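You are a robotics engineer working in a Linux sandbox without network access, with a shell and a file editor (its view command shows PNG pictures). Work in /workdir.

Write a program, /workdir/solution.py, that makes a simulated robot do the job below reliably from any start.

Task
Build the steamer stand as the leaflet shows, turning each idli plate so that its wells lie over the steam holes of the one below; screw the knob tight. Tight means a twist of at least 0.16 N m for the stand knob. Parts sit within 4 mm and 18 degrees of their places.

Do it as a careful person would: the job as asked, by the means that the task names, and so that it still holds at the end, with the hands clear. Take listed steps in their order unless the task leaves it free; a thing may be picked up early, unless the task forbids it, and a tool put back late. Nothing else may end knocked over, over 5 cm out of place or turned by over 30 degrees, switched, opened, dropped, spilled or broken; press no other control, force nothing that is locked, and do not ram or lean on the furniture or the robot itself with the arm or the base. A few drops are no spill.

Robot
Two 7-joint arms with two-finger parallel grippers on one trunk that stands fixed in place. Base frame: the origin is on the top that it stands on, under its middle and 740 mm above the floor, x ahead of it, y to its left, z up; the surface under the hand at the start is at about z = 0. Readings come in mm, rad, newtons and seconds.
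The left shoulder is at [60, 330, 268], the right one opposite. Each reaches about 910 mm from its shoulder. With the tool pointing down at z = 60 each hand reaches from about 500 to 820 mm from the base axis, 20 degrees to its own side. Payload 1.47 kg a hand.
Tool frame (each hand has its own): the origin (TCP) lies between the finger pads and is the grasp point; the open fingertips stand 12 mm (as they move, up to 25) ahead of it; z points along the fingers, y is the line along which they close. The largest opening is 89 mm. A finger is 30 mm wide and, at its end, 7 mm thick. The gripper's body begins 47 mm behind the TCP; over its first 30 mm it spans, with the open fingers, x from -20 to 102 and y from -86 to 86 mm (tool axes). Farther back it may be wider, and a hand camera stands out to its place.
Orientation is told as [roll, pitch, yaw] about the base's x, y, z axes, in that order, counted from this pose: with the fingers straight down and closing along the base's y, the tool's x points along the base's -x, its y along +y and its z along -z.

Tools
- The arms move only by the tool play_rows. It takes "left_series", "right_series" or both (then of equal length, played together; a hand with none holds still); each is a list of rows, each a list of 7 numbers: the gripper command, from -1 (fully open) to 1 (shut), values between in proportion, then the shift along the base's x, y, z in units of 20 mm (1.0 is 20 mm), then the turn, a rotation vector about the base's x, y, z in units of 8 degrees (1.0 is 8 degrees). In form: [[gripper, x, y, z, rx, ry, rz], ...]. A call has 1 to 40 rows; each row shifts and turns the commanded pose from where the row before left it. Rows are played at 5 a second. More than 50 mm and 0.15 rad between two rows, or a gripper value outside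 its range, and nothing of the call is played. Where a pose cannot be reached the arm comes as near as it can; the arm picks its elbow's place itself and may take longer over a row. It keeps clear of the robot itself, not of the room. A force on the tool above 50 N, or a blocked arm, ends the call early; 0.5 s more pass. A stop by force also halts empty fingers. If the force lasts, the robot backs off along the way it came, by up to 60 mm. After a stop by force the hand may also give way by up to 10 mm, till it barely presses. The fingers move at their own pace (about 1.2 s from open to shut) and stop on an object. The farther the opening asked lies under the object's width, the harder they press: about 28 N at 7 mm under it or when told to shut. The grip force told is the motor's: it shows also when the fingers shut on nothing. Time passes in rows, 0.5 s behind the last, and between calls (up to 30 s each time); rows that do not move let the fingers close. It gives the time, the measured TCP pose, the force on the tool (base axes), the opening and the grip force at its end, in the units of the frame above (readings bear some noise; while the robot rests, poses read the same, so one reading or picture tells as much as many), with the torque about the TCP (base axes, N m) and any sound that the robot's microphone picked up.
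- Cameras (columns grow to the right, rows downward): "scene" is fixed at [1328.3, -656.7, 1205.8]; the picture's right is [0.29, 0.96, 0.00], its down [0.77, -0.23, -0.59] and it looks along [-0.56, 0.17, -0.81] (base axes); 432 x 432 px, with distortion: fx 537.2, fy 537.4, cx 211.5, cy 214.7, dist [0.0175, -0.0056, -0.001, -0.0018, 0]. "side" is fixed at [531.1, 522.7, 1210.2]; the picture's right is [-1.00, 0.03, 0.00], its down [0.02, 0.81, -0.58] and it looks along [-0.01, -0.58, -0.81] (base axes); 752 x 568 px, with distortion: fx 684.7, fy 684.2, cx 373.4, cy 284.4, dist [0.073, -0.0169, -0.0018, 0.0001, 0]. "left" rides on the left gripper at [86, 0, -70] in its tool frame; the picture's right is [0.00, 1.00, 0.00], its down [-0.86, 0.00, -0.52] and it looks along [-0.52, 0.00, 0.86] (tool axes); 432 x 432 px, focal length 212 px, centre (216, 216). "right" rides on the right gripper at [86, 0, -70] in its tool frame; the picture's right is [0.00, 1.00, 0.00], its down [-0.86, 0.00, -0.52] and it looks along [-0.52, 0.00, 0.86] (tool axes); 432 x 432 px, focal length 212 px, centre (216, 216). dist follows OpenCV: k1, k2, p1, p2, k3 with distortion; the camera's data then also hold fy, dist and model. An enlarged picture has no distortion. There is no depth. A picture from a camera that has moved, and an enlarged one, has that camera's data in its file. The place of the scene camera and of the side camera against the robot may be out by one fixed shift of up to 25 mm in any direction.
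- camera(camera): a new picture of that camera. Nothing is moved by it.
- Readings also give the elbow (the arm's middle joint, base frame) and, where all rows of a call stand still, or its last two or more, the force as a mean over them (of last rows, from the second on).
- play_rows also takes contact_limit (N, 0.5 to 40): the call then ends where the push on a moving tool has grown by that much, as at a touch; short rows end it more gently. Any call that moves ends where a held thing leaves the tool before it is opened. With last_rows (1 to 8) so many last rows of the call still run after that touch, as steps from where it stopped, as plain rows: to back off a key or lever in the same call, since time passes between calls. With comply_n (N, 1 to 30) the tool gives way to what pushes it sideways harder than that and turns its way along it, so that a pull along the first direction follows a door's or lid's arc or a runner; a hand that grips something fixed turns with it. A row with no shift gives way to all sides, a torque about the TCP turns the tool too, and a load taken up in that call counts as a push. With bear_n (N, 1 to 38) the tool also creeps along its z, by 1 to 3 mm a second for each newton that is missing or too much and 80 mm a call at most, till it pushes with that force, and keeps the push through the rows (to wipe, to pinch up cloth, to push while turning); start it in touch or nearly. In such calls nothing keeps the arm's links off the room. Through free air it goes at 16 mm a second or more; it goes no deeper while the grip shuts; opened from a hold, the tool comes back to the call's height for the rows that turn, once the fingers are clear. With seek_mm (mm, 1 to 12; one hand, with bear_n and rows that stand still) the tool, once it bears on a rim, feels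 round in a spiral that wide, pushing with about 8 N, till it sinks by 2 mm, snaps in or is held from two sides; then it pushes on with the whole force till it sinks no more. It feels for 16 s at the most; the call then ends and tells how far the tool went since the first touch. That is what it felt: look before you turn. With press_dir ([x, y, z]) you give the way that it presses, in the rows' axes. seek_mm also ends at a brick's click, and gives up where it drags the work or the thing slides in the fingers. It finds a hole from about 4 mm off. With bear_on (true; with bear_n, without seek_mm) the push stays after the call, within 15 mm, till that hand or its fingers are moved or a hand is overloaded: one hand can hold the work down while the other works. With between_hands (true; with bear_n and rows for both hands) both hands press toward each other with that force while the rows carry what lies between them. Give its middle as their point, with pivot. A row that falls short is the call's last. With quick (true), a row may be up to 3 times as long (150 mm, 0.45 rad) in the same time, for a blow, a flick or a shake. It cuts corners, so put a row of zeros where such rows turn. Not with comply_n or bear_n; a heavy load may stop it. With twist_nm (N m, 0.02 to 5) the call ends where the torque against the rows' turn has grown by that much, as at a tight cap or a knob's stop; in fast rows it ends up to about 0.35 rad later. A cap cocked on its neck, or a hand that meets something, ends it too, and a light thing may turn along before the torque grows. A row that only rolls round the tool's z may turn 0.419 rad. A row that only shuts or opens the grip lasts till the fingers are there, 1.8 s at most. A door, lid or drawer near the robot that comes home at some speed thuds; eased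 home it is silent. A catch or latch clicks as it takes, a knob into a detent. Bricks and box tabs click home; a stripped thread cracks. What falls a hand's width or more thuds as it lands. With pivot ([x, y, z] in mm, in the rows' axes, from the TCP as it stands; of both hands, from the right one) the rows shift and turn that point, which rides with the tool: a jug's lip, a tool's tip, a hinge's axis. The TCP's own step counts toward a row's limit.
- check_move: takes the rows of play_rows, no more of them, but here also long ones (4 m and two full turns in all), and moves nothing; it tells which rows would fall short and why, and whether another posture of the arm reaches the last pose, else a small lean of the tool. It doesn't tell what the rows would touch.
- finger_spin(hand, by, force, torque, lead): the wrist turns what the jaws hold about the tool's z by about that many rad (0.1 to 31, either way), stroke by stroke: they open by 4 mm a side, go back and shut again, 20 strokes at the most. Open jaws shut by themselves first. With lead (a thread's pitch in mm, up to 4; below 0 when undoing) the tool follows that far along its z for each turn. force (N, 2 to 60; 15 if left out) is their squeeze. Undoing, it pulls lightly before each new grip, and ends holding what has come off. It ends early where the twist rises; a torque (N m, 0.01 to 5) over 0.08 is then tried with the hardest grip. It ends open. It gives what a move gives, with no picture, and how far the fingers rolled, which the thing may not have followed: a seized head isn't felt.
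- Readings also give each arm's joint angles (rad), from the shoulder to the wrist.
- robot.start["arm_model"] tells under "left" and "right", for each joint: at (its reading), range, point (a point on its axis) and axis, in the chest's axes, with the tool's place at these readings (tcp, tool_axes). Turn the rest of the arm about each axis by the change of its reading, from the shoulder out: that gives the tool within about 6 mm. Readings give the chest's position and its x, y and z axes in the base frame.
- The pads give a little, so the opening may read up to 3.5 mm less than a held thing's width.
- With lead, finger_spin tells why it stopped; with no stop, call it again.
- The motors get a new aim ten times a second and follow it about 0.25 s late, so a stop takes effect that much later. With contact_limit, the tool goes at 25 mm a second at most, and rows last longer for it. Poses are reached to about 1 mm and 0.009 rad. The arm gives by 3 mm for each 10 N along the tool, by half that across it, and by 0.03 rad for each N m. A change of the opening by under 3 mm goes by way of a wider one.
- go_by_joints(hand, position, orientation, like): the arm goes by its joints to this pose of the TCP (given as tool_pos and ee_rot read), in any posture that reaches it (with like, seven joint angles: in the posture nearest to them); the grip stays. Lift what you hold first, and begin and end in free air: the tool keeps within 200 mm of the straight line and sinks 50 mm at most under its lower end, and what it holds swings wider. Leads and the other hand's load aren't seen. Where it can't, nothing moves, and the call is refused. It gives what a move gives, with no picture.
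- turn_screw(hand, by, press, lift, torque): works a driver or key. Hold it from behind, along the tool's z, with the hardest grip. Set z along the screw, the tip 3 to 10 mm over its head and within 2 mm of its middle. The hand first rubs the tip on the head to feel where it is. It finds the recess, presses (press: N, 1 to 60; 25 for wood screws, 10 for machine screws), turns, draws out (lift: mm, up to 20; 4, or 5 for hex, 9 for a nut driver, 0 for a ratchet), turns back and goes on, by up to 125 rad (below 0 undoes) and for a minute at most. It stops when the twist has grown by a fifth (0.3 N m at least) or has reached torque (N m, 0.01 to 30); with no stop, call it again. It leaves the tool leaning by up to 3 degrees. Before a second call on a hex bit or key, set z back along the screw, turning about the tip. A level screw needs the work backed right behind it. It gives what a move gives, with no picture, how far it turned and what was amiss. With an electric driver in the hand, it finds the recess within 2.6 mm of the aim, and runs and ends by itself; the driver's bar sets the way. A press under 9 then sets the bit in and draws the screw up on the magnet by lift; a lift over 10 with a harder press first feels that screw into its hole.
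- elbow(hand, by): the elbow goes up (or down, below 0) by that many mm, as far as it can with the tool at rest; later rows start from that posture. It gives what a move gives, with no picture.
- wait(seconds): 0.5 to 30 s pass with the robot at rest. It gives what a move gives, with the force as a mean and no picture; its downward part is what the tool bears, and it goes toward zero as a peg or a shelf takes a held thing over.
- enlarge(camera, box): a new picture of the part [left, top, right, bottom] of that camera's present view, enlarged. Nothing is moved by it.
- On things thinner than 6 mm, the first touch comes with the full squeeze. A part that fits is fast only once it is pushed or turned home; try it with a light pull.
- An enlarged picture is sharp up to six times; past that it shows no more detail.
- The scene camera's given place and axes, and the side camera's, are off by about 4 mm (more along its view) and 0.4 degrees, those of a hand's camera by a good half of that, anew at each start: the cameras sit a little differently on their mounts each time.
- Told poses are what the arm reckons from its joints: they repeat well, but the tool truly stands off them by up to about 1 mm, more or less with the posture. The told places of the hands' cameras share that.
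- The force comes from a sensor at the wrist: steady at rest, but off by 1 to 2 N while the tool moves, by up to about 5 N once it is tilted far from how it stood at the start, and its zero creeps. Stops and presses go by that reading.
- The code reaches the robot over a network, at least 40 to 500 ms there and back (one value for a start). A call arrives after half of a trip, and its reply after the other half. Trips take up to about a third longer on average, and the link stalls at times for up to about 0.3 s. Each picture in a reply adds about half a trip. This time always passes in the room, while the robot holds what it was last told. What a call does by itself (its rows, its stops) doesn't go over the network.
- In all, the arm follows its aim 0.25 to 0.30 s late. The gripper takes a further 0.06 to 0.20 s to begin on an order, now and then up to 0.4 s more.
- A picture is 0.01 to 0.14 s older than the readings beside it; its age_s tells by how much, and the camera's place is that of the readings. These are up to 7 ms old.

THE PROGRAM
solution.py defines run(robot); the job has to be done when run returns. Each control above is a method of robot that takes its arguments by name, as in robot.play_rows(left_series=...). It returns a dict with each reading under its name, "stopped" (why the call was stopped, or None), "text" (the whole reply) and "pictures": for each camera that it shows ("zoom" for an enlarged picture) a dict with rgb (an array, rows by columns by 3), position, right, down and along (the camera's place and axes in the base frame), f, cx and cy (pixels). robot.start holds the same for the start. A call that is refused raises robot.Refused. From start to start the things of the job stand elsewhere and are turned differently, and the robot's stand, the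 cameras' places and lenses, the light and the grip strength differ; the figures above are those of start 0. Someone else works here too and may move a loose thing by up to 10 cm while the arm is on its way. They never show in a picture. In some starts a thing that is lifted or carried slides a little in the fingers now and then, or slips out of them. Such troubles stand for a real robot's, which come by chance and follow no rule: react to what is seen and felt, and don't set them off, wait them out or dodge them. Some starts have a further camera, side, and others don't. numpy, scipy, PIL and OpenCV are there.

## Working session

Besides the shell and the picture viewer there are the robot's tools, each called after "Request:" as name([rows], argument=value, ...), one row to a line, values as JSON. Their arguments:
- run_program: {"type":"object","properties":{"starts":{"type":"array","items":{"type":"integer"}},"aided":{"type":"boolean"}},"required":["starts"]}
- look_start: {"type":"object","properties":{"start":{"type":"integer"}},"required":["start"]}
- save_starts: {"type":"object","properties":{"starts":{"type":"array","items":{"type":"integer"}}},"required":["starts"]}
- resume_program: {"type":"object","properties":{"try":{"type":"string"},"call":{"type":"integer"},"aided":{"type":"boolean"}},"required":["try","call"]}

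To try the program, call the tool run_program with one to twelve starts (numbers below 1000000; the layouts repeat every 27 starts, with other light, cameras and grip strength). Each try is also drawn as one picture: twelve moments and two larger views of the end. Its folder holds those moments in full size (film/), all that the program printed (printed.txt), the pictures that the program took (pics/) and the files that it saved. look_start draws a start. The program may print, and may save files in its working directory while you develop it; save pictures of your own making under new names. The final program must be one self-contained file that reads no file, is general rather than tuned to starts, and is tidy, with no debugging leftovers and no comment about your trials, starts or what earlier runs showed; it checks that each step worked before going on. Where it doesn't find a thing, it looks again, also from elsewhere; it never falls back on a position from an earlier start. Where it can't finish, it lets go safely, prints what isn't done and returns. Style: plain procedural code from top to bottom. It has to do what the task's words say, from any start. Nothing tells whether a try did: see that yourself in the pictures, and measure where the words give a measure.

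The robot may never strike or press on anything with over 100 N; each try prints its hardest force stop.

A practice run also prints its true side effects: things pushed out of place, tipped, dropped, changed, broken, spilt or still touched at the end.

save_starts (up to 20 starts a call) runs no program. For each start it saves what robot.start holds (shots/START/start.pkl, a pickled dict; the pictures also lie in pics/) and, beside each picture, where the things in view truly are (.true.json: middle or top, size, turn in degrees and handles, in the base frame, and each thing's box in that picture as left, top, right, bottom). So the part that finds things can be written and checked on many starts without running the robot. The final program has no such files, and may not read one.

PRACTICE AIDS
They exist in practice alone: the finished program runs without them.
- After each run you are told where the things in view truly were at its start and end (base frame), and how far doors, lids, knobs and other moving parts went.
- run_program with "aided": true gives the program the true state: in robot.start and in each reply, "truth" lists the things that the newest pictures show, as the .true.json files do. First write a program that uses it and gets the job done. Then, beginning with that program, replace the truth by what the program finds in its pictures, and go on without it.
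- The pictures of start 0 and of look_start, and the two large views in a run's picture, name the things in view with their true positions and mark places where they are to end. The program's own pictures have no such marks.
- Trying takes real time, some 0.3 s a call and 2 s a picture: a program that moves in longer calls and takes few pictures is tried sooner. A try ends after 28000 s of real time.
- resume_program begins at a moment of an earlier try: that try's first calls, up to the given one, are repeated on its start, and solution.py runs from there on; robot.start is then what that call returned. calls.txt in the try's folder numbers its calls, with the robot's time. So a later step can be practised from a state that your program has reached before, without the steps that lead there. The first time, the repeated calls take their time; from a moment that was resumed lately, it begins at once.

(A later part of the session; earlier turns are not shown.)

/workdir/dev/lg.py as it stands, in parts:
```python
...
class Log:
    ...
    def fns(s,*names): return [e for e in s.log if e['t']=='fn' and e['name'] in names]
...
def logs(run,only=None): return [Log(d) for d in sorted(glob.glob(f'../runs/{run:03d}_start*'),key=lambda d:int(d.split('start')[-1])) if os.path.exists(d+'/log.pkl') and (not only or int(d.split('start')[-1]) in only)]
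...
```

```bash
cd /workdir/dev && python tr.py 21 178 310 450 2>&1 | cut -c1-200 | head -220
```

```text
310 496s play 1 (240.0,-78.2,167.0) F(-0.6,0.1,-0.5) o 20.0 
311 498s go_b  (274.4,-106.1,163.7) F(-0.8,0.0,-0.4) o 20.0 
  311 look_again True 
312 enlarge
  312 disc_in idli (149.8,-198.0,21.6) tilt 11 s0.78 
  312 plan_grasp idli (149.8,-198.0,21.6) cost 156 open 20 lean 8 
  312 take True 
313 502s play 7 (213.2,-169.6,89.9) F(-0.7,0.0,-0.3) o 20.0 
314 504s play 9 contact=6 (210.0,-167.2,59.0) F(-1.1,0.2,-0.3) o 20.0 
315 506s play 1 (209.9,-167.3,58.6) F(-0.8,-0.2,-0.5) o 4.8 
  315 rise True 
316 507s play 4 (209.4,-167.9,104.3) F(-0.9,-0.2,-1.4) o 4.8 
317 510s play 7 (274.9,-105.8,164.2) F(-1.1,-0.3,-1.5) o 4.8 
  317 measure_held True 
318 enlarge
  318 plan_threading 393.2992610886161 
  318 place None 
  318 plan_threading 393.2992610886161 
319 513s go_b  (507.9,-331.6,274.6) F(-0.7,-0.4,-1.4) o 4.8 
  319 sight_rod True 
320 enlarge
  320 rod_in tip (551.5,-329.1,-0.1) tilt 0 s0.73 
321 516s play 6 (555.7,-222.9,273.8) F(-1.3,-0.4,-1.1) o 4.8 
322 enlarge
  322 rod_in tip (551.6,-328.9,-0.1) tilt 0 s0.87 
  322 measure_held True 
323 enlarge
  323 thread True 
324 519s play 5 (610.9,-292.5,260.6) F(-1.3,-0.2,-1.4) o 4.8 
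325 521s play 5 contact=4 (610.5,-293.8,245.7) F(-1.0,-0.1,-1.2) o 4.8 
326 524s play 10 contact=6 (610.5,-292.7,235.6) F(-1.0,-0.2,-1.4) o 4.8 
  326 measure_held True 
327 enlarge
  327 slide_down None 
328 526s play 5 contact=8 (610.7,-292.6,217.2) F(-1.4,-0.3,-1.2) o 4.8 
329 529s play 11 contact=2.5 (610.6,-293.6,208.5) F(-0.7,0.1,0.4) o 4.4 
  329 let_go None 
330 531s play 1 (610.4,-293.8,208.2) F(-1.2,-0.1,-0.2) o 16.0 
  330 rise True 
331 533s play 6 (610.5,-293.8,270.7) F(-0.6,-0.2,-0.8) o 16.0 
  331 inspect None 
332 534s go_b  (551.2,-355.8,312.6) F(-1.7,0.0,-0.6) o 16.0 
  332 part_on_seat idli (551.4,-329.4,184.5) tilt 0 s0.69 
333 enlarge
  333 rod_in tip (551.7,-329.0,-0.1) tilt 0 s0.61 
334 enlarge
  334 disc_in idli (551.4,-329.4,184.5) tilt 0 s0.69 
  334 add_part True 
  334 rise True 
  334 fetch True 
  334 plan_grasp short (775.9,-343.7,-0.0) cost 163 open 31 lean 15 
335 537s play 1 (551.4,-355.8,312.8) F(-1.1,-0.1,-0.8) o 30.8 
336 539s go_b  (780.4,-339.8,137.1) F(-1.1,-0.1,-0.6) o 30.8 
  336 look_again True 
337 enlarge
  337 small_part_in short (775.8,-344.3,0.5) tilt 0 s0.72 
  337 plan_grasp short (776.0,-344.1,0.0) cost 162 open 31 lean 15 
  337 take True 
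338 541s play 5 (779.6,-339.2,62.5) F(-1.1,-0.1,-0.5) o 30.8 
339 544s play 9 contact=6 (780.3,-339.8,32.4) F(-1.6,-0.1,-0.5) o 30.8 
340 545s play 1 (780.3,-339.9,32.5) F(-1.6,-0.1,-0.6) o 16.8 
  340 rise True 
341 547s play 5 (780.2,-339.8,77.5) F(-1.1,-0.2,-0.9) o 16.8 
342 548s play 4 (779.7,-340.1,136.5) F(-1.2,0.1,-0.7) o 16.8 
  342 measure_held True 
343 enlarge
  343 plan_threading 30 
  343 place None 
  343 plan_threading 30 
344 551s go_b  (615.1,-320.7,307.7) F(-1.1,0.1,-0.9) o 16.8 
  344 sight_rod True 
345 enlarge
  345 rod_in tip (551.5,-328.9,-0.1) tilt 0 s0.70 
346 553s play 5 (537.2,-284.7,275.8) F(-1.1,-0.2,-1.2) o 16.8 
347 enlarge
  347 rod_in tip (551.4,-328.9,-0.1) tilt 0 s0.75 
  347 measure_held True 
348 enlarge
  348 thread True 
349 555s play 3 (555.0,-324.2,265.2) F(-1.1,0.3,-1.0) o 16.8 
350 557s play 5 contact=4 (555.3,-323.1,249.0) F(-1.2,-0.1,-1.0) o 16.8 
351 560s play 9 contact=6 (556.0,-323.3,239.7) F(-0.9,-0.2,-1.0) o 16.8 
  351 measure_held True 
352 enlarge
  352 slide_down None 
353 562s play 5 contact=8 (555.2,-323.2,223.3) F(-0.5,-0.1,-0.9) o 16.8 
354 564s play 10 contact=2.5 (556.2,-323.5,218.5) F(-1.2,0.3,0.0) o 16.8 stopped in row 9 (right hand): the force on the tool changed
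  354 let_go None 
355 566s play 1 (556.2,-323.5,218.5) F(-0.8,-0.3,-0.7) o 28.8 
  355 rise True 
356 568s play 5 (555.8,-324.3,274.7) F(-0.9,-0.2,-0.6) o 28.8 
  356 inspect None 
357 569s go_b  (551.8,-355.4,315.0) F(-0.8,0.1,-0.8) o 28.8 
  357 part_on_seat short (551.8,-329.5,186.1) tilt 0 s0.66 
358 enlarge
  358 rod_in tip (551.6,-328.7,-0.1) tilt 0 s0.54 
359 enlarge
  359 add_part True cpu2
  359 rise True 
  359 fetch True 
  359 plan_grasp knob (445.3,-455.0,-0.0) cost 116 open 47 lean 0 
360 572s play 1 (552.0,-355.3,315.0) F(-1.1,-0.3,-0.7) o 46.8 
361 574s go_b  (445.3,-454.8,319.8) F(-0.9,-0.2,-0.8) o 46.8 
362 575s go_b  (446.2,-454.7,138.5) F(-1.1,0.0,-1.1) T -0.01 j7 1.417 o 46.8 
  362 look_again True 
363 enlarge
  363 small_part_in knob (444.9,-454.4,-0.0) tilt 0 s0.72 
  363 plan_grasp knob (445.0,-454.4,-0.0) cost 115 open 47 lean 0 
  363 take True 
364 579s play 5 (443.7,-454.9,63.5) F(-1.0,-0.5,-0.7) T 0.0 j7 1.428 o 46.8 
365 581s play 9 contact=6 (445.1,-454.1,34.0) F(-1.0,-0.4,-0.5) T 0.0 j7 1.412 o 46.8 
366 582s play 1 (445.2,-454.1,34.1) F(-0.7,-0.2,-0.4) o 32.0 
  366 rise True 
367 584s play 4 (444.8,-453.9,79.0) F(-0.7,-0.3,-0.6) o 32.0 
368 586s play 4 (445.8,-454.1,138.1) F(-0.8,-0.4,-1.0) o 32.0 
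  368 measure_held True 
369 enlarge
  369 plan_threading 285 
  369 place None 
  369 plan_threading 285 
370 589s go_b  (445.7,-454.6,320.1) F(-1.1,-0.4,-0.8) o 32.0 
371 594s go_b  (540.1,-387.5,307.9) F(-0.8,0.0,-0.5) o 32.0 
  371 sight_rod True 
372 enlarge
  372 rod_in tip (551.5,-329.1,0.1) tilt 0 s0.71 
373 597s play 5 (593.0,-320.6,278.4) F(-1.0,0.0,-0.6) o 32.0 
374 enlarge
  374 rod_in tip (551.9,-328.9,-0.2) tilt 0 s0.68 
  374 measure_held True 
375 enlarge
  375 thread True 
376 599s play 3 (551.0,-329.2,265.9) F(-0.9,-0.1,-0.9) o 32.0 
377 601s play 5 contact=4 (551.6,-328.5,251.1) F(-0.9,-0.2,-0.7) o 32.0 
378 603s play 7 contact=6 (551.6,-329.2,245.1) F(-1.1,0.6,-0.9) o 32.0 
  378 measure_held True 
379 enlarge
  379 start_knob None 
380 610s play 28 bear_n=5 twist_n=0.12 (551.9,-328.6,241.8) F(-3.4,0.8,4.8) T 0.03 j7 1.684 o 32.0 
  380 let_go None 
381 612s play 1 (551.8,-328.6,241.7) F(-0.7,-0.3,-0.5) T -0.01 j7 1.684 o 44.4 
  381 rise True 
382 614s play 5 (552.3,-328.6,288.8) F(-1.0,-0.3,-1.0) o 44.4 
  382 inspect None 
383 615s go_b  (552.2,-356.4,329.9) F(-0.4,-0.5,-0.2) o 44.4 
  383 part_on_seat knob (552.0,-329.0,208.1) tilt 0 s0.63 
384 enlarge
  384 knob_in knob (552.0,-329.0,208.1) tilt 0 s0.63 
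  384 tighten True 
385 617s play 1 (552.4,-356.0,329.3) F(-0.8,-0.3,-0.3) o 48.4 
  385 sight_knob True 
386 619s go_b  (552.0,-328.7,287.9) F(-0.5,-0.2,-0.2) o 48.4 
387 enlarge
388 624s go_b  (552.2,-328.5,288.0) F(-0.7,-0.2,-0.6) o 48.4 
389 enlarge
  389 knob_in knob (552.1,-329.0,207.8) tilt 0 s0.66 
  389 knob_in knob (553.0,-330.1,206.0) tilt 0 s0.62 
390 625s play 3 (552.0,-329.3,266.8) F(-0.9,-0.2,-0.3) o 48.4 
391 628s play 8 contact=5 (552.0,-328.7,240.2) F(-0.6,-0.1,-0.2) T 0.0 j7 -2.215 o 48.4 
  391 stroke True 
392 629s play 1 (551.9,-328.8,240.2) F(-0.9,-0.3,0.0) o 32.8 
393 638s play 33 bear_n=6 twist_n=0.09 (552.3,-328.7,239.2) F(-3.2,0.5,6.5) T 0.02 j7 2.485 o 32.8 
394 640s play 1 (552.3,-328.6,239.2) F(-0.6,-0.1,-0.1) T -0.01 j7 2.487 o 48.0 
395 643s play 12 (551.7,-329.7,235.3) F(-0.5,-0.2,-0.4) T -0.01 j7 -2.22 o 48.0 
396 645s play 2 (552.1,-328.9,240.6) F(-0.7,-0.1,-0.7) T 0.0 j7 -2.215 o 48.0 
  396 stroke True 
397 646s play 1 (552.2,-328.8,240.6) F(0.1,0.1,-0.3) o 32.8 
398 654s play 33 bear_n=6 twist_n=0.09 (552.3,-328.8,239.9) F(-2.5,0.5,5.2) T 0.03 j7 2.487 o 32.8 
399 656s play 1 (552.3,-328.8,239.9) F(-0.7,0.1,-0.4) T 0.0 j7 2.489 o 48.0 
400 659s play 12 (552.1,-328.9,236.2) F(-0.8,-0.1,-0.6) T 0.0 j7 -2.217 o 48.0 
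401 661s play 2 (552.5,-329.0,239.5) F(-0.6,-0.1,-0.4) T -0.01 j7 -2.213 o 48.0 
  401 stroke True 
402 662s play 1 (552.6,-328.9,239.3) F(0.6,0.5,-0.1) o 32.8 
403 672s play 33 bear_n=6 twist_n=0.09 (552.9,-328.7,238.1) F(-2.3,-0.2,5.2) T 0.02 j7 2.491 o 32.8 
404 674s play 1 (552.8,-328.7,238.1) F(-1.0,0.0,-0.5) T 0.0 j7 2.491 o 48.0 
405 677s play 12 (552.6,-328.7,234.4) F(-0.7,0.0,-0.8) T -0.01 j7 -2.222 o 48.0 
406 678s play 2 (551.5,-329.3,238.4) F(-0.5,-0.4,-0.8) T -0.01 j7 -2.218 o 48.0 
  406 stroke True 
407 680s play 1 (552.0,-328.7,238.6) F(1.8,0.9,-0.8) o 32.8 
408 689s play 33 bear_n=6 twist_n=0.09 (552.3,-329.0,237.2) F(-2.3,0.0,7.4) T 0.02 j7 2.489 o 32.8 
409 690s play 1 (552.4,-329.0,237.2) F(-0.4,-0.2,-0.4) T -0.01 j7 2.487 o 48.0 
410 694s play 12 (551.9,-329.1,232.5) F(-0.2,0.0,-0.6) T -0.01 j7 -2.225 o 48.0 
411 695s play 2 (551.5,-329.1,237.8) F(-0.6,-0.1,-0.5) T -0.01 j7 -2.22 o 48.0 
  411 stroke True 
412 696s play 1 (552.2,-328.5,238.1) F(1.6,1.0,-0.4) o 32.8 
413 706s play 33 bear_n=6 twist_n=0.09 (552.3,-329.5,236.6) F(-1.2,0.6,5.7) T 0.02 j7 2.485 o 32.8 
414 708s play 1 (552.4,-329.5,236.6) F(-0.7,-0.4,-0.3) T -0.01 j7 2.485 o 48.0 
415 711s play 12 (551.6,-329.4,232.7) F(-0.7,-0.3,-0.3) T 0.0 j7 -2.22 o 48.0 
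416 712s play 2 (552.7,-328.8,236.6) F(-0.4,-0.3,-0.2) T 0.0 j7 -2.215 o 48.0 
  416 stroke True 
417 714s play 1 (552.7,-329.0,236.6) F(-1.1,-0.4,0.2) o 32.8 
418 722s play 33 bear_n=6 twist_n=0.09 (552.7,-329.1,235.4) F(-4.5,0.3,6.2) T 0.02 j7 2.484 o 32.8 
419 724s play 1 (552.6,-329.1,235.4) F(-0.7,-0.1,-0.4) T -0.01 j7 2.484 o 48.0 
420 727s play 12 (552.1,-329.4,230.4) F(-0.4,-0.1,-0.5) T -0.01 j7 -2.225 o 48.0 
421 728s play 2 (552.1,-328.3,235.6) F(-0.6,-0.3,-0.6) T 0.0 j7 -2.218 o 48.0 
  421 stroke True 
422 730s play 1 (552.3,-328.3,235.5) F(0.1,0.0,-0.5) o 32.8 
423 738s play 33 bear_n=6 twist_n=0.09 (552.2,-329.6,234.0) F(-2.6,-0.5,5.8) T 0.03 j7 2.489 o 32.8 
424 740s play 1 (552.1,-329.7,234.0) F(-0.3,-0.1,-0.6) T -0.02 j7 2.489 o 48.0 
425 743s play 12 (552.1,-329.1,230.1) F(-0.7,0.0,-0.6) T -0.02 j7 -2.22 o 48.0 
426 744s play 2 (552.5,-328.7,234.3) F(-0.5,0.1,-0.5) T -0.01 j7 -2.217 o 48.0 
  426 stroke False 
427 746s play 1 (552.8,-328.5,234.4) F(0.8,0.7,-0.4) o 32.8 
428 748s play 33 bear_n=6 twist_n=0.09 (552.7,-328.6,233.8) F(-0.5,-0.2,-0.4) T -0.09 j7 -1.548 o 32.4 stopped in row 7 (right hand): the torque grew by the amount
429 749s play 1 (552.7,-328.6,233.8) F(-0.6,-0.4,-0.5) T -0.02 j7 -1.548 o 47.6 
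430 750s play 2 (552.8,-328.6,234.2) F(-0.9,0.0,-0.5) T -0.01 j7 -2.337 o 47.6 
431 752s play 2 (552.7,-328.4,233.9) F(-0.8,-0.1,-0.6) T -0.02 j7 -2.332 o 47.6 
  431 twist_home 0.27 
432 753s wait  seconds=0.5 (552.7,-328.5,233.9) F(-0.7,-0.2,-0.5) T 0.0 j7 -2.332 o 47.6 
433 755s play 1 (552.5,-329.1,234.0) F(0.4,0.5,-0.5) o 32.8 
434 756s play 3 bear_n=20 (554.0,-329.2,229.6) F(-3.8,-0.8,12.0) o 32.8 
435 757s play 3 bear_n=20 (554.2,-329.7,224.3) F(-4.6,-0.7,13.6) o 32.8 
436 759s play 3 bear_n=20 (554.6,-329.9,218.4) F(-2.3,-1.4,12.5) o 32.4 
437 760s play 3 bear_n=20 (554.7,-329.9,211.2) F(-2.3,-1.2,12.7) o 32.0 
438 762s play 3 bear_n=20 (555.0,-330.3,210.7) F(-6.2,-3.1,19.6) o 31.6 
439 763s play 3 bear_n=20 (555.0,-330.4,210.7) F(-6.3,-2.7,20.2) o 31.6 
440 764s play 3 bear_n=20 (555.2,-330.2,210.6) F(-6.6,-2.6,19.9) o 31.2 
441 766s play 3 bear_n=20 (555.3,-329.8,210.6) F(-6.3,-1.7,19.8) o 31.2 
442 767s play 3 bear_n=20 (555.2,-329.6,210.5) F(-5.3,-1.1,19.2) o 31.2 
443 769s play 3 bear_n=20 (555.5,-329.2,210.5) F(-5.3,0.2,19.3) o 31.2 
444 770s play 1 (555.4,-329.2,210.5) F(-0.6,-0.4,-0.2) T -0.02 j7 -1.648 o 47.6 
```

```bash
cd /workdir/dev && cat > t30.py <<'E'
from lg import *
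for run in map(int,sys.argv[1:]):
  for L in logs(run):
    for e in L.fns('twist_home'):
        cs=[L.calls[n] for n in range(e['n']+1,e['end']+1)]
        z0=cs[1]['out']['right_tool_pos'][2]; j0=cs[1]['out']['right_joint angles'][6]
        print(L.name,'grip %.0f'%cs[1]['out']['right_grasp_force'],'z0 %.1f'%z0,' | '.join('%.0f° dz%.1f F%.0f T%.2f'%(np.degrees(c['out']['right_joint angles'][6]-j0),z0-c['out']['right_tool_pos'][2],c['out']['right_force'][2],c['out']['right_ft_torque'][2]) for c in cs[2:]))
E
python t30.py 19 20 21; ls ../runs/021_start178 ../runs/021_start178/film; grep -i -n "knob" ../runs/021_start178/*.txt | head
```

```text
112 grip 28 z0 234.1 4° dz2.0 F16 T-0.02 | 8° dz5.1 F15 T-0.01 | 12° dz8.6 F17 T-0.09 | 16° dz8.9 F19 T0.17 | 20° dz9.6 F19 T0.11 | 24° dz9.7 F21 T0.24
114 grip 28 z0 235.0 4° dz0.7 F17 T0.08 | 8° dz3.3 F17 T0.07 | 12° dz5.9 F17 T-0.02 | 15° dz7.8 F16 T0.11 | 19° dz8.0 F20 T0.17 | 23° dz8.1 F20 T0.23 | 27° dz8.4 F20 T0.26
120 grip 27 z0 234.3 4° dz0.0 F18 T0.20 | 8° dz0.1 F20 T0.26
129 grip 28 z0 234.1 4° dz1.6 F16 T0.01 | 8° dz5.0 F16 T-0.04 | 13° dz8.4 F17 T-0.12 | 16° dz8.9 F19 T0.13 | 20° dz9.2 F19 T0.18 | 24° dz10.0 F19 T0.22
135 grip 26 z0 234.4 4° dz0.9 F18 T0.05 | 8° dz2.7 F18 T0.10 | 12° dz4.3 F18 T0.07 | 16° dz5.7 F17 T0.01 | 20° dz5.8 F20 T0.17 | 24° dz5.8 F20 T0.22 | 27° dz5.9 F20 T0.25
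136 grip 23 z0 234.7 4° dz4.1 F14 T0.12 | 8° dz9.7 F14 T0.08 | 12° dz14.9 F13 T0.05 | 16° dz20.3 F13 T0.04 | 20° dz23.9 F17 T0.15 | 24° dz24.1 F21 T0.13 | 28° dz24.1 F19 T0.19 | 32° dz24.1 F18 T0.25
137 grip 28 z0 235.0 4° dz0.5 F18 T0.12 | 8° dz2.7 F17 T0.08 | 12° dz4.2 F18 T0.01 | 16° dz5.7 F18 T0.12 | 20° dz5.7 F20 T0.19 | 24° dz5.8 F20 T0.22 | 28° dz6.0 F20 T0.25
142 grip 28 z0 235.4 4° dz2.2 F15 T0.00 | 8° dz5.6 F15 T0.02 | 12° dz8.8 F16 T-0.09 | 15° dz9.4 F20 T0.19 | 19° dz9.8 F18 T0.18 | 23° dz10.5 F19 T0.25
143 grip 26 z0 234.6 3° dz0.4 F19 T0.10 | 7° dz0.2 F19 T0.14 | 11° dz0.4 F21 T0.19 | 14° dz0.5 F18 T0.25
145 grip 28 z0 234.0 3° dz0.3 F19 T0.08 | 7° dz1.5 F19 T0.16 | 12° dz2.6 F19 T0.11 | 16° dz4.0 F18 T0.03 | 20° dz4.5 F20 T0.23 | 23° dz4.6 F20 T0.27
149 grip 28 z0 233.7 4° dz1.3 F16 T0.08 | 8° dz3.9 F17 T0.00 | 12° dz6.3 F17 T-0.06 | 15° dz6.6 F19 T0.15 | 19° dz6.8 F21 T0.19 | 23° dz7.0 F20 T0.23
152 grip 28 z0 234.5 4° dz1.7 F17 T0.04 | 8° dz4.7 F17 T0.00 | 12° dz7.6 F18 T-0.14 | 16° dz8.1 F19 T0.22 | 20° dz8.4 F19 T0.26
154 grip 28 z0 234.6 4° dz0.8 F18 T0.06 | 7° dz3.0 F17 T0.10 | 12° dz5.3 F17 T0.02 | 16° dz7.1 F17 T0.11 | 19° dz7.3 F20 T0.18 | 23° dz7.4 F19 T0.20 | 27° dz7.5 F19 T0.22 | 31° dz7.6 F19 T0.29
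160 grip 28 z0 235.0 4° dz0.1 F21 T0.12 | 8° dz0.2 F20 T0.19 | 12° dz0.2 F20 T0.23 | 16° dz0.1 F19 T0.27
165 grip 25 z0 234.0 4° dz0.6 F17 T0.08 | 8° dz2.3 F18 T0.09 | 12° dz4.2 F18 T0.06 | 15° dz5.6 F18 T0.16 | 20° dz5.6 F20 T0.20 | 23° dz5.7 F20 T0.24
167 grip 28 z0 234.1 4° dz0.2 F19 T0.04 | 7° dz1.5 F19 T0.13 | 12° dz2.6 F18 T0.11 | 16° dz4.2 F18 T0.00 | 20° dz4.7 F20 T0.15 | 23° dz4.7 F18 T0.23
171 grip 28 z0 234.2 4° dz0.5 F20 T0.05 | 8° dz1.4 F19 T0.15 | 12° dz3.1 F18 T0.08 | 16° dz4.1 F18 T0.04 | 20° dz4.3 F20 T0.18 | 24° dz4.4 F20 T0.22 | 28° dz4.4 F20 T0.29
172 grip 28 z0 235.1 4° dz0.8 F19 T0.06 | 8° dz2.3 F18 T0.04 | 12° dz4.2 F18 T0.01 | 16° dz5.7 F18 T0.06 | 20° dz5.8 F20 T0.21 | 24° dz5.9 F20 T0.20 | 28° dz6.1 F21 T0.28
173 grip 28 z0 234.0 4° dz0.4 F18 T0.10 | 8° dz1.9 F17 T0.15 | 12° dz3.5 F18 T0.05 | 16° dz5.0 F18 T0.08 | 20° dz5.1 F19 T0.19 | 24° dz5.2 F20 T0.23
175 grip 28 z0 235.0 4° dz2.1 F18 T-0.01 | 8° dz4.2 F16 T0.02 | 12° dz6.9 F17 T-0.08 | 16° dz7.9 F19 T0.17 | 20° dz8.1 F21 T0.20 | 24° dz8.2 F20 T0.24
177 grip 28 z0 234.6 4° dz1.5 F17 T0.05 | 8° dz4.3 F17 T0.05 | 12° dz6.9 F17 T-0.03 | 16° dz8.2 F18 T0.16 | 19° dz8.3 F20 T0.20 | 24° dz9.1 F18 T0.20 | 27° dz9.5 F20 T0.24
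178 grip 22 z0 234.0 4° dz4.4 F12 T0.08 | 7° dz9.7 F14 T0.02 | 12° dz15.6 F12 T0.03 | 16° dz22.8 F13 T-0.08 | 20° dz23.3 F20 T0.08 | 24° dz23.3 F20 T0.15 | 28° dz23.4 F20 T0.18 | 32° dz23.4 F20 T0.21 | 36° dz23.5 F19 T0.14 | 39° dz23.5 F19 T0.27
180 grip 28 z0 234.4 4° dz1.5 F16 T0.02 | 8° dz4.6 F16 T-0.03 | 12° dz8.2 F16 T-0.07 | 16° dz9.1 F20 T0.16 | 20° dz9.2 F18 T0.19 | 23° dz9.4 F20 T0.19 | 27° dz9.6 F20 T0.27
182 grip 26 z0 234.8 4° dz0.3 F19 T0.08 | 8° dz1.6 F18 T0.08 | 11° dz3.3 F18 T0.06 | 15° dz5.3 F18 T-0.03 | 20° dz5.6 F19 T0.15 | 24° dz5.7 F19 T0.19 | 28° dz5.8 F19 T0.22 | 31° dz5.7 F21 T0.27
184 grip 20 z0 233.8 4° dz-0.1 F18 T0.15 | 7° dz4.1 F12 T0.18 | 11° dz8.7 F13 T0.16 | 15° dz12.4 F14 T0.17 | 19° dz16.8 F16 T0.16 | 24° dz21.8 F14 T0.11 | 28° dz23.2 F18 T0.27
185 grip 24 z0 234.5 4° dz1.5 F17 T0.02 | 8° dz4.0 F16 T0.03 | 12° dz6.6 F16 T-0.03 | 16° dz8.0 F17 T0.15 | 20° dz8.2 F19 T0.21 | 24° dz8.4 F20 T0.25
../runs/021_start178:
calls.txt
film
film.png
log.pkl
pics
printed.txt
solution.py

../runs/021_start178/film:
00_0s.png
01_36s.png
02_59s.png
03_102s.png
04_147s.png
05_185s.png
06_258s.png
07_320s.png
08_446s.png
09_617s.png
10_690s.png
11_786s.png
../runs/021_start178/printed.txt:1:The knob is tight, at 0.27 N m.
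```

```bash
cd /workdir/dev && python tr.py 21 167 440 640 2>&1 | cut -c1-170 | grep -v enlarge | head -230
```

```text
  440 slide_down None 
441 647s play 11 contact=8 (437.4,-291.7,185.8) F(0.3,-0.9,-0.3) o 4.5 
442 649s play 11 contact=2.5 (437.8,-292.1,182.7) F(0.1,-0.4,-0.3) o 4.5 stopped in row 5 (right hand): the force on the tool changed
443 651s play 7 contact=4 (437.4,-292.1,179.7) F(0.1,-0.1,0.4) o 4.5 stopped in row 7 (right hand): the force on the tool changed
  443 let_go None 
444 652s play 1 (437.5,-292.0,179.9) F(0.3,0.0,0.4) o 16.0 
  444 rise True 
445 655s play 7 (437.6,-292.0,268.1) F(0.3,-0.5,0.1) o 16.0 
  445 inspect None 
446 656s go_b  (490.2,-308.2,295.6) F(1.5,-0.4,0.3) o 16.0 
  446 part_on_seat idli (490.5,-336.9,155.3) tilt 0 s0.71 
  447 rod_in tip (489.7,-336.0,0.1) tilt 0 s0.81 
  448 disc_in idli (490.5,-336.9,155.3) tilt 0 s0.71 
  448 add_part True cpu3
  448 rise True 
  448 fetch True 
  448 plan_grasp long (735.6,-412.3,12.0) cost 130 open 31 lean 0 
449 660s play 1 (490.3,-308.3,295.5) F(1.5,-0.6,0.3) o 30.7 
450 662s go_b  (736.1,-413.0,152.2) F(0.1,-0.8,-0.2) o 30.7 
  450 look_again True 
  451 small_part_in long (735.7,-411.6,12.6) tilt 0 s0.69 
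  451 plan_grasp long (735.7,-411.8,12.0) cost 129 open 31 lean 0 
  451 take True 
452 664s play 5 (734.0,-411.5,76.7) F(0.2,-0.5,0.2) o 30.7 
453 667s play 9 contact=6 (735.7,-411.7,47.8) F(0.0,-0.7,0.4) o 30.7 
454 669s play 1 (735.8,-411.9,46.7) F(0.2,-0.3,0.3) o 16.6 
  454 rise True 
455 671s play 5 (736.2,-411.7,91.9) F(0.3,-0.5,0.0) o 16.6 
456 673s play 5 (735.7,-411.7,151.9) F(0.3,-0.3,-0.2) o 16.6 
  456 measure_held True 
  457 plan_threading 30 
  457 place None 
  457 plan_threading 30 
458 676s go_b  (450.3,-381.9,309.0) F(0.4,-0.6,0.2) o 16.3 
  458 sight_rod True 
  459 rod_in tip (489.5,-335.5,0.0) tilt 0 s0.72 
460 679s play 5 (530.2,-350.7,278.1) F(0.0,-0.5,0.1) o 16.3 
  461 rod_in tip (489.7,-336.0,0.2) tilt 0 s0.80 
  461 measure_held True 
  462 thread False 
463 682s play 3 (489.0,-336.5,267.2) F(0.2,-0.2,0.0) o 16.3 
464 684s play 5 contact=4 (490.1,-336.8,251.7) F(0.6,-0.2,-0.2) o 16.3 
465 686s play 10 contact=6 (489.7,-335.9,247.9) F(-0.4,0.3,0.5) o 16.3 stopped in row 8 (right hand): the force on the tool changed
  465 measure_held True 
  466 rise True 
467 688s play 3 (489.6,-337.6,273.0) F(0.3,-0.2,-0.3) o 16.3 
  467 plan_threading 30 
468 689s go_b  (450.5,-381.6,310.2) F(0.2,0.8,0.2) o 16.3 
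  468 sight_rod True 
  469 rod_in tip (489.6,-335.4,-0.0) tilt 0 s0.69 
470 692s play 5 (529.8,-351.4,279.2) F(-0.2,-0.1,0.0) o 16.3 
  471 rod_in tip (489.5,-335.9,0.1) tilt 0 s0.78 
  471 measure_held True 
  472 thread False 
473 694s play 3 (488.3,-335.9,267.5) F(0.2,-0.8,0.2) o 16.3 
474 696s play 5 contact=4 (490.2,-336.3,252.9) F(0.2,-0.3,0.2) o 16.3 
475 699s play 10 contact=6 (489.9,-336.3,247.0) F(-0.3,-0.2,0.2) o 16.3 stopped in row 9 (right hand): the force on the tool changed
  475 measure_held True 
  476 rise True 
477 701s play 3 (490.1,-336.3,272.8) F(0.4,-0.1,-0.2) o 16.3 
  477 plan_threading 30 
478 703s go_b  (450.4,-381.7,310.0) F(0.2,-0.4,-0.1) o 16.3 
  478 sight_rod True 
  479 rod_in tip (489.8,-335.6,-0.0) tilt 0 s0.71 
480 706s play 5 (528.3,-350.6,279.2) F(-0.1,0.0,-0.1) o 16.3 
  481 rod_in tip (489.7,-336.1,0.2) tilt 0 s0.78 
  481 measure_held True 
  482 thread False 
483 710s play 3 (491.6,-335.0,268.5) F(0.2,-0.2,-0.3) o 16.3 
484 712s play 5 contact=4 (492.4,-336.8,252.4) F(0.2,-0.1,0.0) o 16.3 
485 714s play 9 contact=6 (490.9,-336.1,248.3) F(-0.7,-0.6,0.3) o 16.3 stopped in row 7 (right hand): the force on the tool changed
  485 measure_held True 
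  486 rise True 
487 716s play 3 (491.3,-336.1,273.7) F(0.5,-0.2,-0.1) o 16.3 
  487 plan_threading 30 
488 718s go_b  (450.4,-381.4,310.4) F(-0.1,-0.3,-0.2) o 16.3 
  488 sight_rod True 
  489 rod_in tip (489.7,-335.7,0.1) tilt 0 s0.74 
490 720s play 5 (530.1,-350.6,279.9) F(0.4,0.0,0.0) o 16.3 
  491 rod_in tip (489.6,-335.8,0.1) tilt 0 s0.77 
  491 measure_held True 
  492 thread False 
493 723s play 3 (488.9,-333.5,267.8) F(0.6,-0.2,0.2) o 16.3 
494 725s play 5 contact=4 (489.9,-335.0,253.3) F(0.2,-0.2,0.0) o 16.3 
495 727s play 10 contact=6 (489.6,-334.6,248.0) F(-0.2,-1.3,0.9) o 16.3 stopped in row 8 (right hand): the force on the tool changed
  495 measure_held True 
  496 rise True 
497 730s play 3 (489.4,-334.4,273.1) F(0.5,-0.4,-0.1) o 16.3 
  497 plan_threading 30 
498 731s go_b  (450.4,-382.0,310.1) F(0.4,-0.3,0.3) o 16.3 
  498 sight_rod True 
  499 rod_in tip (489.8,-335.3,-0.1) tilt 0 s0.67 
500 734s play 5 (529.4,-350.3,280.3) F(0.1,-0.5,0.1) o 16.3 
  501 rod_in tip (489.6,-335.7,0.2) tilt 0 s0.81 
  501 measure_held True 
  502 thread True 
503 736s play 3 (486.9,-335.4,268.1) F(0.3,-0.1,-0.1) o 16.3 
504 738s play 5 contact=4 (488.6,-335.1,253.5) F(0.5,-0.5,0.1) o 16.3 
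505 741s play 10 contact=6 (488.1,-336.0,242.9) F(2.6,-0.6,0.5) o 16.3 
  505 measure_held True 
  506 slide_down None 
507 745s play 10 contact=8 (488.3,-336.3,198.4) F(1.4,0.2,-0.1) o 16.3 
508 747s play 10 contact=2.5 (488.4,-336.4,194.0) F(0.4,-0.4,1.2) o 16.3 stopped in row 7 (right hand): the force on the tool changed
  508 let_go None 
509 749s play 1 (488.3,-336.4,194.0) F(0.1,-0.3,0.3) o 28.2 
  509 rise True 
510 751s play 7 (487.9,-336.4,278.3) F(0.3,-0.4,0.1) o 28.2 
  510 inspect None 
511 753s go_b  (490.8,-308.3,295.0) F(1.3,-0.5,0.1) o 28.2 
  511 part_on_seat long (489.0,-335.8,157.5) tilt 0 s0.80 
  512 rod_in tip (489.6,-335.3,-0.0) tilt 0 s0.77 
  513 make_room None 
  513 plan_grasp knob (639.6,-411.7,12.0) cost 121 open 47 lean 0 
  513 add_part True 
  513 rise True 
  513 fetch True 
  513 plan_grasp idli (135.7,-172.9,22.2) cost 142 open 22 lean 12 
514 756s play 1 (490.6,-308.5,295.5) F(1.3,-0.8,0.4) o 21.8 
515 760s go_b  (164.0,-37.8,159.5) F(0.9,-0.2,0.3) o 21.8 
  515 look_again True 
  516 disc_in idli (135.3,-173.2,22.0) tilt 12 s0.68 
  516 plan_grasp idli (135.4,-173.1,22.1) cost 138 open 22 lean 12 
  516 take True 
517 764s play 7 (137.8,-107.6,83.9) F(0.6,-0.1,0.6) o 21.8 
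518 766s play 9 contact=6 (143.8,-107.5,54.3) F(0.8,-0.1,1.7) o 21.8 
519 768s play 1 (143.7,-107.5,54.3) F(0.6,0.0,1.1) o 4.5 
  519 rise True 
520 773s play 19 (144.1,-107.5,310.0) F(0.9,-0.5,-0.1) o 4.5 
521 775s play 5 (163.5,-37.8,309.8) F(0.4,0.1,0.4) o 4.5 
  521 measure_held True 
  522 plan_threading 405.613712720085 
  522 place None 
  522 plan_threading 405.613712720085 
523 779s go_b  (454.1,-360.7,273.6) F(0.2,-0.2,-0.4) o 3.8 
  523 sight_rod True 
  524 rod_in tip (489.9,-336.0,0.2) tilt 0 s0.71 
525 782s play 6 (439.9,-240.2,273.0) F(0.4,-0.4,-0.4) o 3.8 
  526 rod_in tip (490.3,-336.0,0.2) tilt 0 s0.80 
  526 measure_held True 
  527 thread True 
528 785s play 5 (525.1,-277.3,258.7) F(0.5,-0.1,-0.1) o 3.8 
529 787s play 5 contact=4 (525.3,-277.1,243.3) F(0.4,-0.3,-0.6) o 3.8 
530 790s play 10 contact=6 (525.3,-276.9,233.5) F(0.4,-0.4,-0.5) o 3.8 
  530 measure_held True 
  531 slide_down None 
532 793s play 5 contact=8 (525.3,-277.2,215.2) F(0.5,-0.5,-0.6) o 3.8 
533 795s play 11 contact=2.5 (525.7,-277.4,210.1) F(0.2,-0.1,0.1) o 3.8 stopped in row 9 (right hand): the force on the tool changed
  533 let_go None 
534 797s play 1 (526.0,-277.6,210.6) F(0.6,-0.4,0.5) o 16.0 
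  534 rise True 
535 799s play 5 (525.8,-276.8,268.9) F(0.5,-0.5,0.2) o 16.0 
  535 inspect None 
536 801s go_b  (517.4,-336.7,313.7) F(-0.6,-0.2,-0.2) o 16.0 
  536 part_on_seat idli (490.3,-335.7,183.6) tilt 0 s0.68 
  537 rod_in tip (490.4,-335.9,-0.0) tilt 0 s0.75 
  538 disc_in idli (490.3,-335.7,183.6) tilt 0 s0.68 
  538 add_part True 
  538 rise True 
  538 fetch True 
  538 plan_grasp short (371.9,-90.1,12.0) cost 129 open 31 lean 0 
539 804s play 1 (517.4,-336.4,313.6) F(-0.3,-0.5,-0.3) o 30.7 
540 806s go_b  (372.0,-89.5,146.5) F(0.5,-0.3,0.4) o 30.7 
  540 look_again True 
  541 small_part_in short (371.3,-89.5,11.4) tilt 0 s0.87 
  541 plan_grasp short (371.6,-89.6,12.0) cost 128 open 31 lean 0 
  541 take True 
542 808s play 5 (370.7,-89.2,70.4) F(0.2,-0.4,0.4) o 30.7 
543 811s play 9 contact=6 (371.8,-89.6,40.7) F(0.2,-0.8,0.5) o 30.7 
544 813s play 1 (371.8,-89.6,40.9) F(0.4,-0.2,0.7) o 16.6 
  544 rise True 
545 815s play 5 (371.2,-90.0,85.7) F(0.1,-0.5,0.1) o 16.6 
546 817s play 5 (372.0,-88.9,146.5) F(0.5,-0.1,0.0) o 16.6 
  546 measure_held True 
  547 plan_threading 30 
  547 place None 
  547 plan_threading 30 
548 820s go_b  (445.2,-295.4,301.9) F(0.6,-0.5,0.3) o 16.6 
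  548 sight_rod True 
  549 rod_in tip (490.2,-335.8,0.1) tilt 0 s0.81 
550 823s play 5 (475.0,-377.0,272.6) F(0.3,-0.4,0.1) o 16.6 
  551 rod_in tip (489.8,-335.7,0.1) tilt 0 s0.79 
  551 measure_held True 
  552 thread True 
553 826s play 3 (491.0,-337.1,260.7) F(0.5,-0.5,0.4) o 16.3 
554 828s play 5 contact=4 (490.5,-335.8,244.7) F(0.5,-0.5,0.4) o 16.3 
555 831s play 9 contact=6 (490.5,-335.7,235.5) F(0.6,-0.3,0.2) o 16.3 
  555 measure_held True 
  556 slide_down None 
557 833s play 5 contact=8 (490.2,-335.6,218.9) F(0.3,-0.3,0.6) o 16.3 
558 836s play 10 contact=2.5 (490.6,-335.8,215.1) F(0.6,-0.3,0.9) o 16.3 stopped in row 7 (right hand): the force on the tool changed
  558 let_go None 
559 837s play 1 (490.5,-335.7,215.1) F(0.5,-0.5,0.1) o 28.2 
  559 rise True 
560 839s play 5 (490.5,-335.7,270.2) F(0.7,-0.1,0.5) o 28.2 
  560 inspect None 
561 841s go_b  (516.6,-336.6,316.0) F(-0.6,-0.3,-0.4) o 28.2 
  561 part_on_seat short (490.9,-336.3,186.3) tilt 0 s0.70 
  562 rod_in tip (490.2,-336.0,0.0) tilt 0 s0.66 
  563 add_part True cpu4
  563 rise True 
  563 fetch True 
  563 plan_grasp knob (639.6,-411.7,12.0) cost 119 open 47 lean 0 
564 844s play 1 (516.5,-336.6,315.7) F(-0.2,-0.6,-0.3) o 46.7 
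565 846s go_b  (624.9,-409.9,319.9) F(0.1,-0.3,-0.1) o 46.7 
566 847s go_b  (639.8,-411.8,150.9) F(0.6,-1.0,0.3) T -0.01 j7 -0.286 o 46.7 
  566 look_again True 
  567 small_part_in knob (638.6,-410.7,11.7) tilt 0 s0.68 
  567 plan_grasp knob (638.8,-410.7,12.0) cost 118 open 47 lean 0 
  567 take True 
568 850s play 5 (637.7,-410.4,75.3) F(0.5,-0.3,0.3) T 0.0 j7 -0.284 o 46.7 
569 853s play 9 contact=6 (638.2,-410.7,45.9) F(0.3,-0.4,0.7) T 0.01 j7 -0.276 o 46.7 
570 854s play 1 (638.2,-410.7,46.0) F(0.7,-0.8,0.5) o 32.6 
  570 rise True 
571 856s play 5 (638.3,-410.7,91.2) F(0.5,-0.6,-0.1) o 32.6 
572 858s play 4 (639.8,-410.6,150.2) F(0.1,-0.2,0.3) o 32.6 
  572 measure_held True 
  573 plan_threading 60 
  573 place None cpu2
  573 plan_threading 60 
574 861s go_b  (624.3,-409.0,320.1) F(0.6,0.2,0.1) o 32.6 
575 863s go_b  (431.3,-323.9,307.1) F(0.3,-0.8,0.5) o 32.6 
  575 sight_rod True 
  576 rod_in tip (490.2,-335.8,0.1) tilt 0 s0.62 
577 866s play 5 (496.9,-377.3,278.4) F(0.4,-0.6,0.2) o 32.6 
  578 rod_in tip (489.6,-335.9,0.1) tilt 0 s0.71 
  578 measure_held True 
  579 thread False 
580 868s play 3 (489.6,-335.6,265.9) F(0.6,-0.2,0.1) o 32.6 
581 870s play 5 contact=4 (489.6,-334.9,251.1) F(0.5,-0.6,0.3) o 32.6 
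582 872s play 7 contact=6 (491.2,-335.4,247.8) F(0.1,-0.5,1.1) o 32.6 stopped in row 7 (right hand): the force on the tool changed
```

```bash
cd /workdir/dev && cat rs.py; echo ------; cat res.py | cut -c1-300 | head -40; echo -----; ls ../runs; sed -n 425,445p ../runs/021_start178/calls.txt | cut -c1-200; grep -l finger_spin ../runs/*/solution.py
```

```text
def run(robot):
    import pickle,base64,zlib
    job=pickle.loads(zlib.decompress(base64.b64decode(b'eJztWHtYTFsb715yJ+QSEQrd3KpTTWvTCRlCUXKi5lYzNc1kmpnqKE1OTWJIx5AonULHcTshcht7p6QjkuqIjmv3IgmJ0Hx7ZvbuU2qM73m+/87az9P07vfds37v7/29a681Aq09w8epyUeU2EykHczmsbhi0WgWLzgkwtKXwubQLIN5TC6DxOGQIsSiQb4cGoXNCuVyeBSueLdYpC2PFIt0WVRFyG4xUS1O7KxOFseL3cVmRHWiTpyYri3SpnIjQmiyRzT87cQJWxVeTZG6o9jNzW2pFB3yP0Q1rpic4Gwd3jjDkRLPAdwi75hJy7WQTZVFiw+tqQeO1jqrGgALiHTv5555PR3Q59yxLWpfCYvRx0RaARxGiHgxnLHQzEUvw1ikRacxqWI3kQ6ZTeJQQ8XrxWayNLWCGCwqil1+VyzSDGGHiuladF0ZcvoAHLcmagxPcDY8MHAZJfsqF6r4e+zDbXsoCJVRdeDNHppEPqMmh83t61miplD+9BIvBwvoNakBXEkoyU29XwenZVGdfA8WSXIVNvgJ808/4FD98UoeIfyK1N0n9ndC7G/zfswpuC3pkJEibQXy2bRDZRUR0zVEOqEUEpPEQfmkD+nJKH3E13w6663WoO9rK20AYiEaxUNJoI+nT6Ab9Z8193VX1xxDIdR5pdx4yJgYJH3IhA83K7zkWdOnKsu4YuyhPzvU6sEYf8+oTw4NsHCZzYzNLeclhgoblGP+kFRP6dmgfRKHkcY+BXNyCLMNJ217V3dU8vmLjOmz6BZ0a2c9+/Tzd5qf1GHwaSI9Jo3kz6RxZSWVJyPSxe6IlSVl73SK2WEVBt0tfJvrXR6DFPOjJ9yd7kz4dlJzR+vYO4rqgf3hS4te5tTDQ4zfPzyUm02wU9gA95edCXxwUP+E5P7UuNxA1yjJwk4tz8eSc4RPfST1sSXlmcD2JZYUSaTNZLNDaWhGaJ25JEoQJlc0OZmNKlZZaiaP4/2cagVQmqbQMCSLj9SuS3IpzCqEv52aov1fATWl49t+2UwKZaEdRWIpRZuxI3+xuEYAmaYOtRx3jo+Ay0iig9AC+jba04+1TWpQIsentdDUonXB3IGlh2ZG8cCRm4dvJQ174pRJzp+wD/XvPP+33RZyLPzkyKc0nygeXJ3RMYhHjgWmXh/Apl6FeLnpXeZOl8YvmwOlnM7mKFfTDU7Hed8GAVQ92/exYyYfuUMCser7F6qQBE7ZkCyS86pnJg77lxTdtXuYSDD+pcb4ms28y7j/IsdMb9GhWALml2C25EvK8SR2fjQwW1rXs8ODlMFHjOa4/lUtgE4X3v8x9zQfid3NfDGW4qoCfCq5y1km5uOXKh1S4SdOXGaOjTaTCMw8S5+6V2Q6eTTc1ElD/cLKrILkul/gUeU33d2YRNgtu8YXtUHeh5tLU3vVQLymI/P6yx7wRVpMNitAueoHzW0PRXXUlFQStyKFjxjqh+hH27t/RwmCaguyzx12lvwxfXz1YXESoc0xRmYTcH/x3qLVM/66Stj9g9wvMVbYfZYgZqTj5OgBPXWkxaAyGUpzaPvjdYz5MwHkmkyVmhXwkTpLYcp9v7Uq5OBHszv6Ke45WPbgw/NH7k9hE5/4mBJvS2Ai9Uy84f4UTGnyQR6i/rv3El3GvwkHqWHmg6WjgmC/BH+Dyx+48ICP+QMe9KpD+vwx2/7Z21NGacrgz73klOxUJ4C8raZNfHicj5wIX069PN77O0rgZbH1+ClNT4Lm8lsMm+jThKdGeTK7m2JWUVrsZb1jhK1L5H5JWIXc7rMEy8qb8uysepSAfkoZ/OFZ0WZbUfj+esIG10t85G1qSefVFF8V4P8UaGdU1cYBJQVrqU3SVrhzxed7sdX2oN3MBNShrHpG7tTKfc0BUWn0LelpfqC2bP/+nRl+cG7UqU36LvbASzN6y8de7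AeNzSpL3lCvOvuz8ideG/1CAI16NxLZhi77608OMx04zO872L/lG75XQPUlcJo3NK++l0eYxvw1GbW72d1XufdRUzpMOFst90sMmuR2n+yXlR2cFO7apDr7O1IJtEMo+9sIyR6tJ/hI+tDVaUE/U1SAf2LsmUsv85+DitZBv58teQJXJ5NPdrknwPk+BZKSO0+A24XiRmLBc2Bot2BJ+0w6uGijMeLo+y1gqP6HfzZVxMDsLiTBsxf7qYG0jVnNtaqzX5OgV7qnHm1dXgpjEPoaq/pYd77wjCrwcfYeXZvMvWHrL8mpnxnhuyKTUNv2k8zuXn7ab9VMag76SzL+N7lfMr1UbhP6Yr/q4vxHSfPqVGd/49blngtQ+LMYxF0sVDyV3oOnrSr3VwF+0+3hO24UCUFWWHa7B6r9RofOReZqP8NupIvXhqCs7jZam3asWQhWjbTwcHofC+sPuzFzoFEc8MouXvcuPgIeeJV+J6AX+/nHoDlaj3rCj1QGf13m5ukAff9uPzXV5oeTfORR20zjNVMCvoP9Nwcb1/iPmS+xdKmSHhVtJzyQWHqidje7og2NyTk+OZLrtnK/pFxh98k+YVaw/f1R9T0X/yAWm6x08a8ebT4poEUA/TPiIEmEKsjnbemI+fkMFXKwMdoxxVu/FZBJZ6+vmXAH3iup3f728z4JZgPc775vl9W0kdmELsNmvcP2MYRWs/YZMRNO97nNriw9ICQs++82WyeYERpKk22yRXrofojHpNI4Sk5KqQXG2Rw9N2hW/OgHJelcZH8KOvJCIMXZLESxuTXr/3k5q40C6PYtdKCrgfzzRbCCDCVUIITJgkS1GrihpMXaGW4C7WqmNvz168BFp4e7FqE2cilOY4daDXBUO7rFjefRvZMlW5wev5zsB5ZYLSxBV2L5XhlNOpDNYHH7OhHqKnDaHWsrW04edgEss01Y4Ff3GyjOcDn/5nMBHPd81YWJcVIQ0TR9tt6JSEBPaokE81+DUPk/GoicB112CI3FQPc1i6HFkByGSJPECZYdY0QapL4Ok7JprdFpU9rJZqZVLfCYByUdHjW1sHmb4MwMrwow4ogkb0yWOnQ6U6fcOrIIZCy9PZGu/QGMvMCzXXFOU0G/DpMRzOg7K6KGUD5BSP5ln4KwTF0E+4Sm/tpIMyjugnOYJ61GrJOC3n4Fi42AnHFvXmu4HtTbX7x0t3tpy3v411MpkWcHf+1XAAvpl255gVFgR/sTVn/3V9a6ls3/uAiZmizdtZkSgAT4o8MtGrLNH/z+08opyN6T7S4LTQIV8SkCSOrc2fL8TAiU/2r47Gl3IpB5c9HRsKXf+78bde0/QeVCbYPGdZrejFQI9Uo0JnRSOE15Ov2doP6+7k14c7YJ/HnyIvPx0JpunaZ35PHJppWwM1KbaGr3BLSMqvw8j9kEVhBnWxH/rAEnnhmYXIhsBI9HWlf6EYtgi+CUhOImdBN0hb6q1aAWHtxhd017VBQczxtMGTaqFmw0kCa+Rf2VDq2Iua09yI71OmduPQ6AyR6Z4WQIeL6ad0mK9YNIk0sJ6afn0VwMJ9G1hTIq1oYK/HYWRSJywH58jAoum83s9+cR663OSzw8bYzR1GFz5wnPq23sgYX8c1y3jfnBpz9kPQcBdTHvpQzqetbQQhlUjDoFVB1uGCO0HylpEbXiZYgXCjS/Ih7G/8N1hBekdySmN6TvAv7vAy94cRX/Xuw7ylffjwkDrln5JvNtcyCExcO4YPC42CuptFW3OZCq82JC6hbW5tdWC6oSwxFcYFiYABMgGPYpaTNlNBnB4mFcmPj3FZ4tc7SL9/wKfz9DgAm2W8A73wUzil/wEVzIeCAmdPhASmAGdyUXwuJhvAHwuO1VtwfmBmxQOX+sMbob5fh1t3FHGsMgvGHwOKyh4FvConUbdkRBWDzAGw3PZ0fLao+19hSV58caEMYbsu2VkfWDjVEI3ph4HNa4sNbRcfoWF8IgLL67ofE43/LlVy/PiVJ1fgHW6N2Nv7AU5I4pjITwBQAPxBYI2GXGG9tIGhfC4mF84cDj2jN/6DQovPmNn4rU1OQ/FaHHexorVP7eU/dH34aBCbLFeL9IgxKOWkGKSNSK+MLS5ASQZXsIotq/17/Xv9f/66LxeJb/AacNXYU=')));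 job["robot"]=robot; _ST["n"]=393; _ST["job"]=job
    rise(job, 45)
    tighten(job)
------
# res.py RUN START CALL [body.py]: writes rs.py, a run() that goes on from the job state logged at that call
from lg import *
import base64,zlib
L=logs(int(sys.argv[1]),[int(sys.argv[2])])[0]; n=int(sys.argv[3]); j=L.job([e for e in L.log if 'job' in e and e['n']==n][0]); j['lens']={**{k:j['lens'][k] for k in('f','cx','cy')},'rgb':[0]*432}
body=open(sys.argv[4]).read() if sys.argv[4:] else '''    for kind in ORDER[len(job["stack"]):]:
        if not add_part(job, kind):
            return print("not done", kind)
'''
open('rs.py','w').write(f'''
def run(robot):
    import pickle,base64,zlib
    job=pickle.loads(zlib.decompress(base64.b64decode({base64.b64encode(zlib.compress(pickle.dumps(j)))!r}))); job["robot"]=robot; _ST["n"]={n}; _ST["job"]=job
'''+body)
-----
003_start1
004_start1
005_start1
006_start12
006_start4
006_start7
007_start1
007_start12
007_start3
007_start4
008_start12
008_start13
008_start19
008_start21
008_start27
008_start29
008_start30
008_start33
008_start34
008_start35
009_start56
009_start58
009_start59
009_start60
009_start61
009_start62
009_start64
009_start66
009_start68
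009_start73
009_start75
009_start78
010_start61
011_start81
011_start84
011_start92
012_start81
012_start84
012_start85
012_start88
012_start92
012_start93
013_start81
014_start81
015_start111
015_start113
016_start111
017_start111
018_start111
019_start109
019_start112
019_start114
019_start115
019_start120
019_start129
020_start135
020_start136
020_start137
020_start142
020_start143
020_start145
020_start149
020_start152
020_start154
020_start160
021_start165
021_start167
021_start171
021_start172
021_start173
021_start175
021_start177
021_start178
021_start180
021_start182
021_start184
021_start185
425 743.1 s play_rows
426 744.3 s play_rows
427 745.9 s play_rows
428 747.8 s play_rows
429 749.2 s play_rows
430 750.4 s play_rows
431 751.6 s play_rows
432 752.9 s wait
433 754.6 s play_rows
434 756.0 s play_rows
435 757.4 s play_rows
436 758.8 s play_rows
437 760.2 s play_rows
438 761.6 s play_rows
439 763.0 s play_rows
440 764.4 s play_rows
441 765.8 s play_rows
442 767.2 s play_rows
443 768.6 s play_rows
444 770.4 s play_rows
445 772.4 s play_rows
../runs/007_start1/solution.py
../runs/007_start12/solution.py
../runs/007_start3/solution.py
../runs/007_start4/solution.py
../runs/011_start81/solution.py
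../runs/011_start84/solution.py
../runs/011_start92/solution.py
../runs/012_start81/solution.py
../runs/012_start84/solution.py
../runs/012_start85/solution.py
../runs/012_start88/solution.py
../runs/012_start92/solution.py
../runs/012_start93/solution.py
../runs/013_start81/solution.py
../runs/014_start81/solution.py
```

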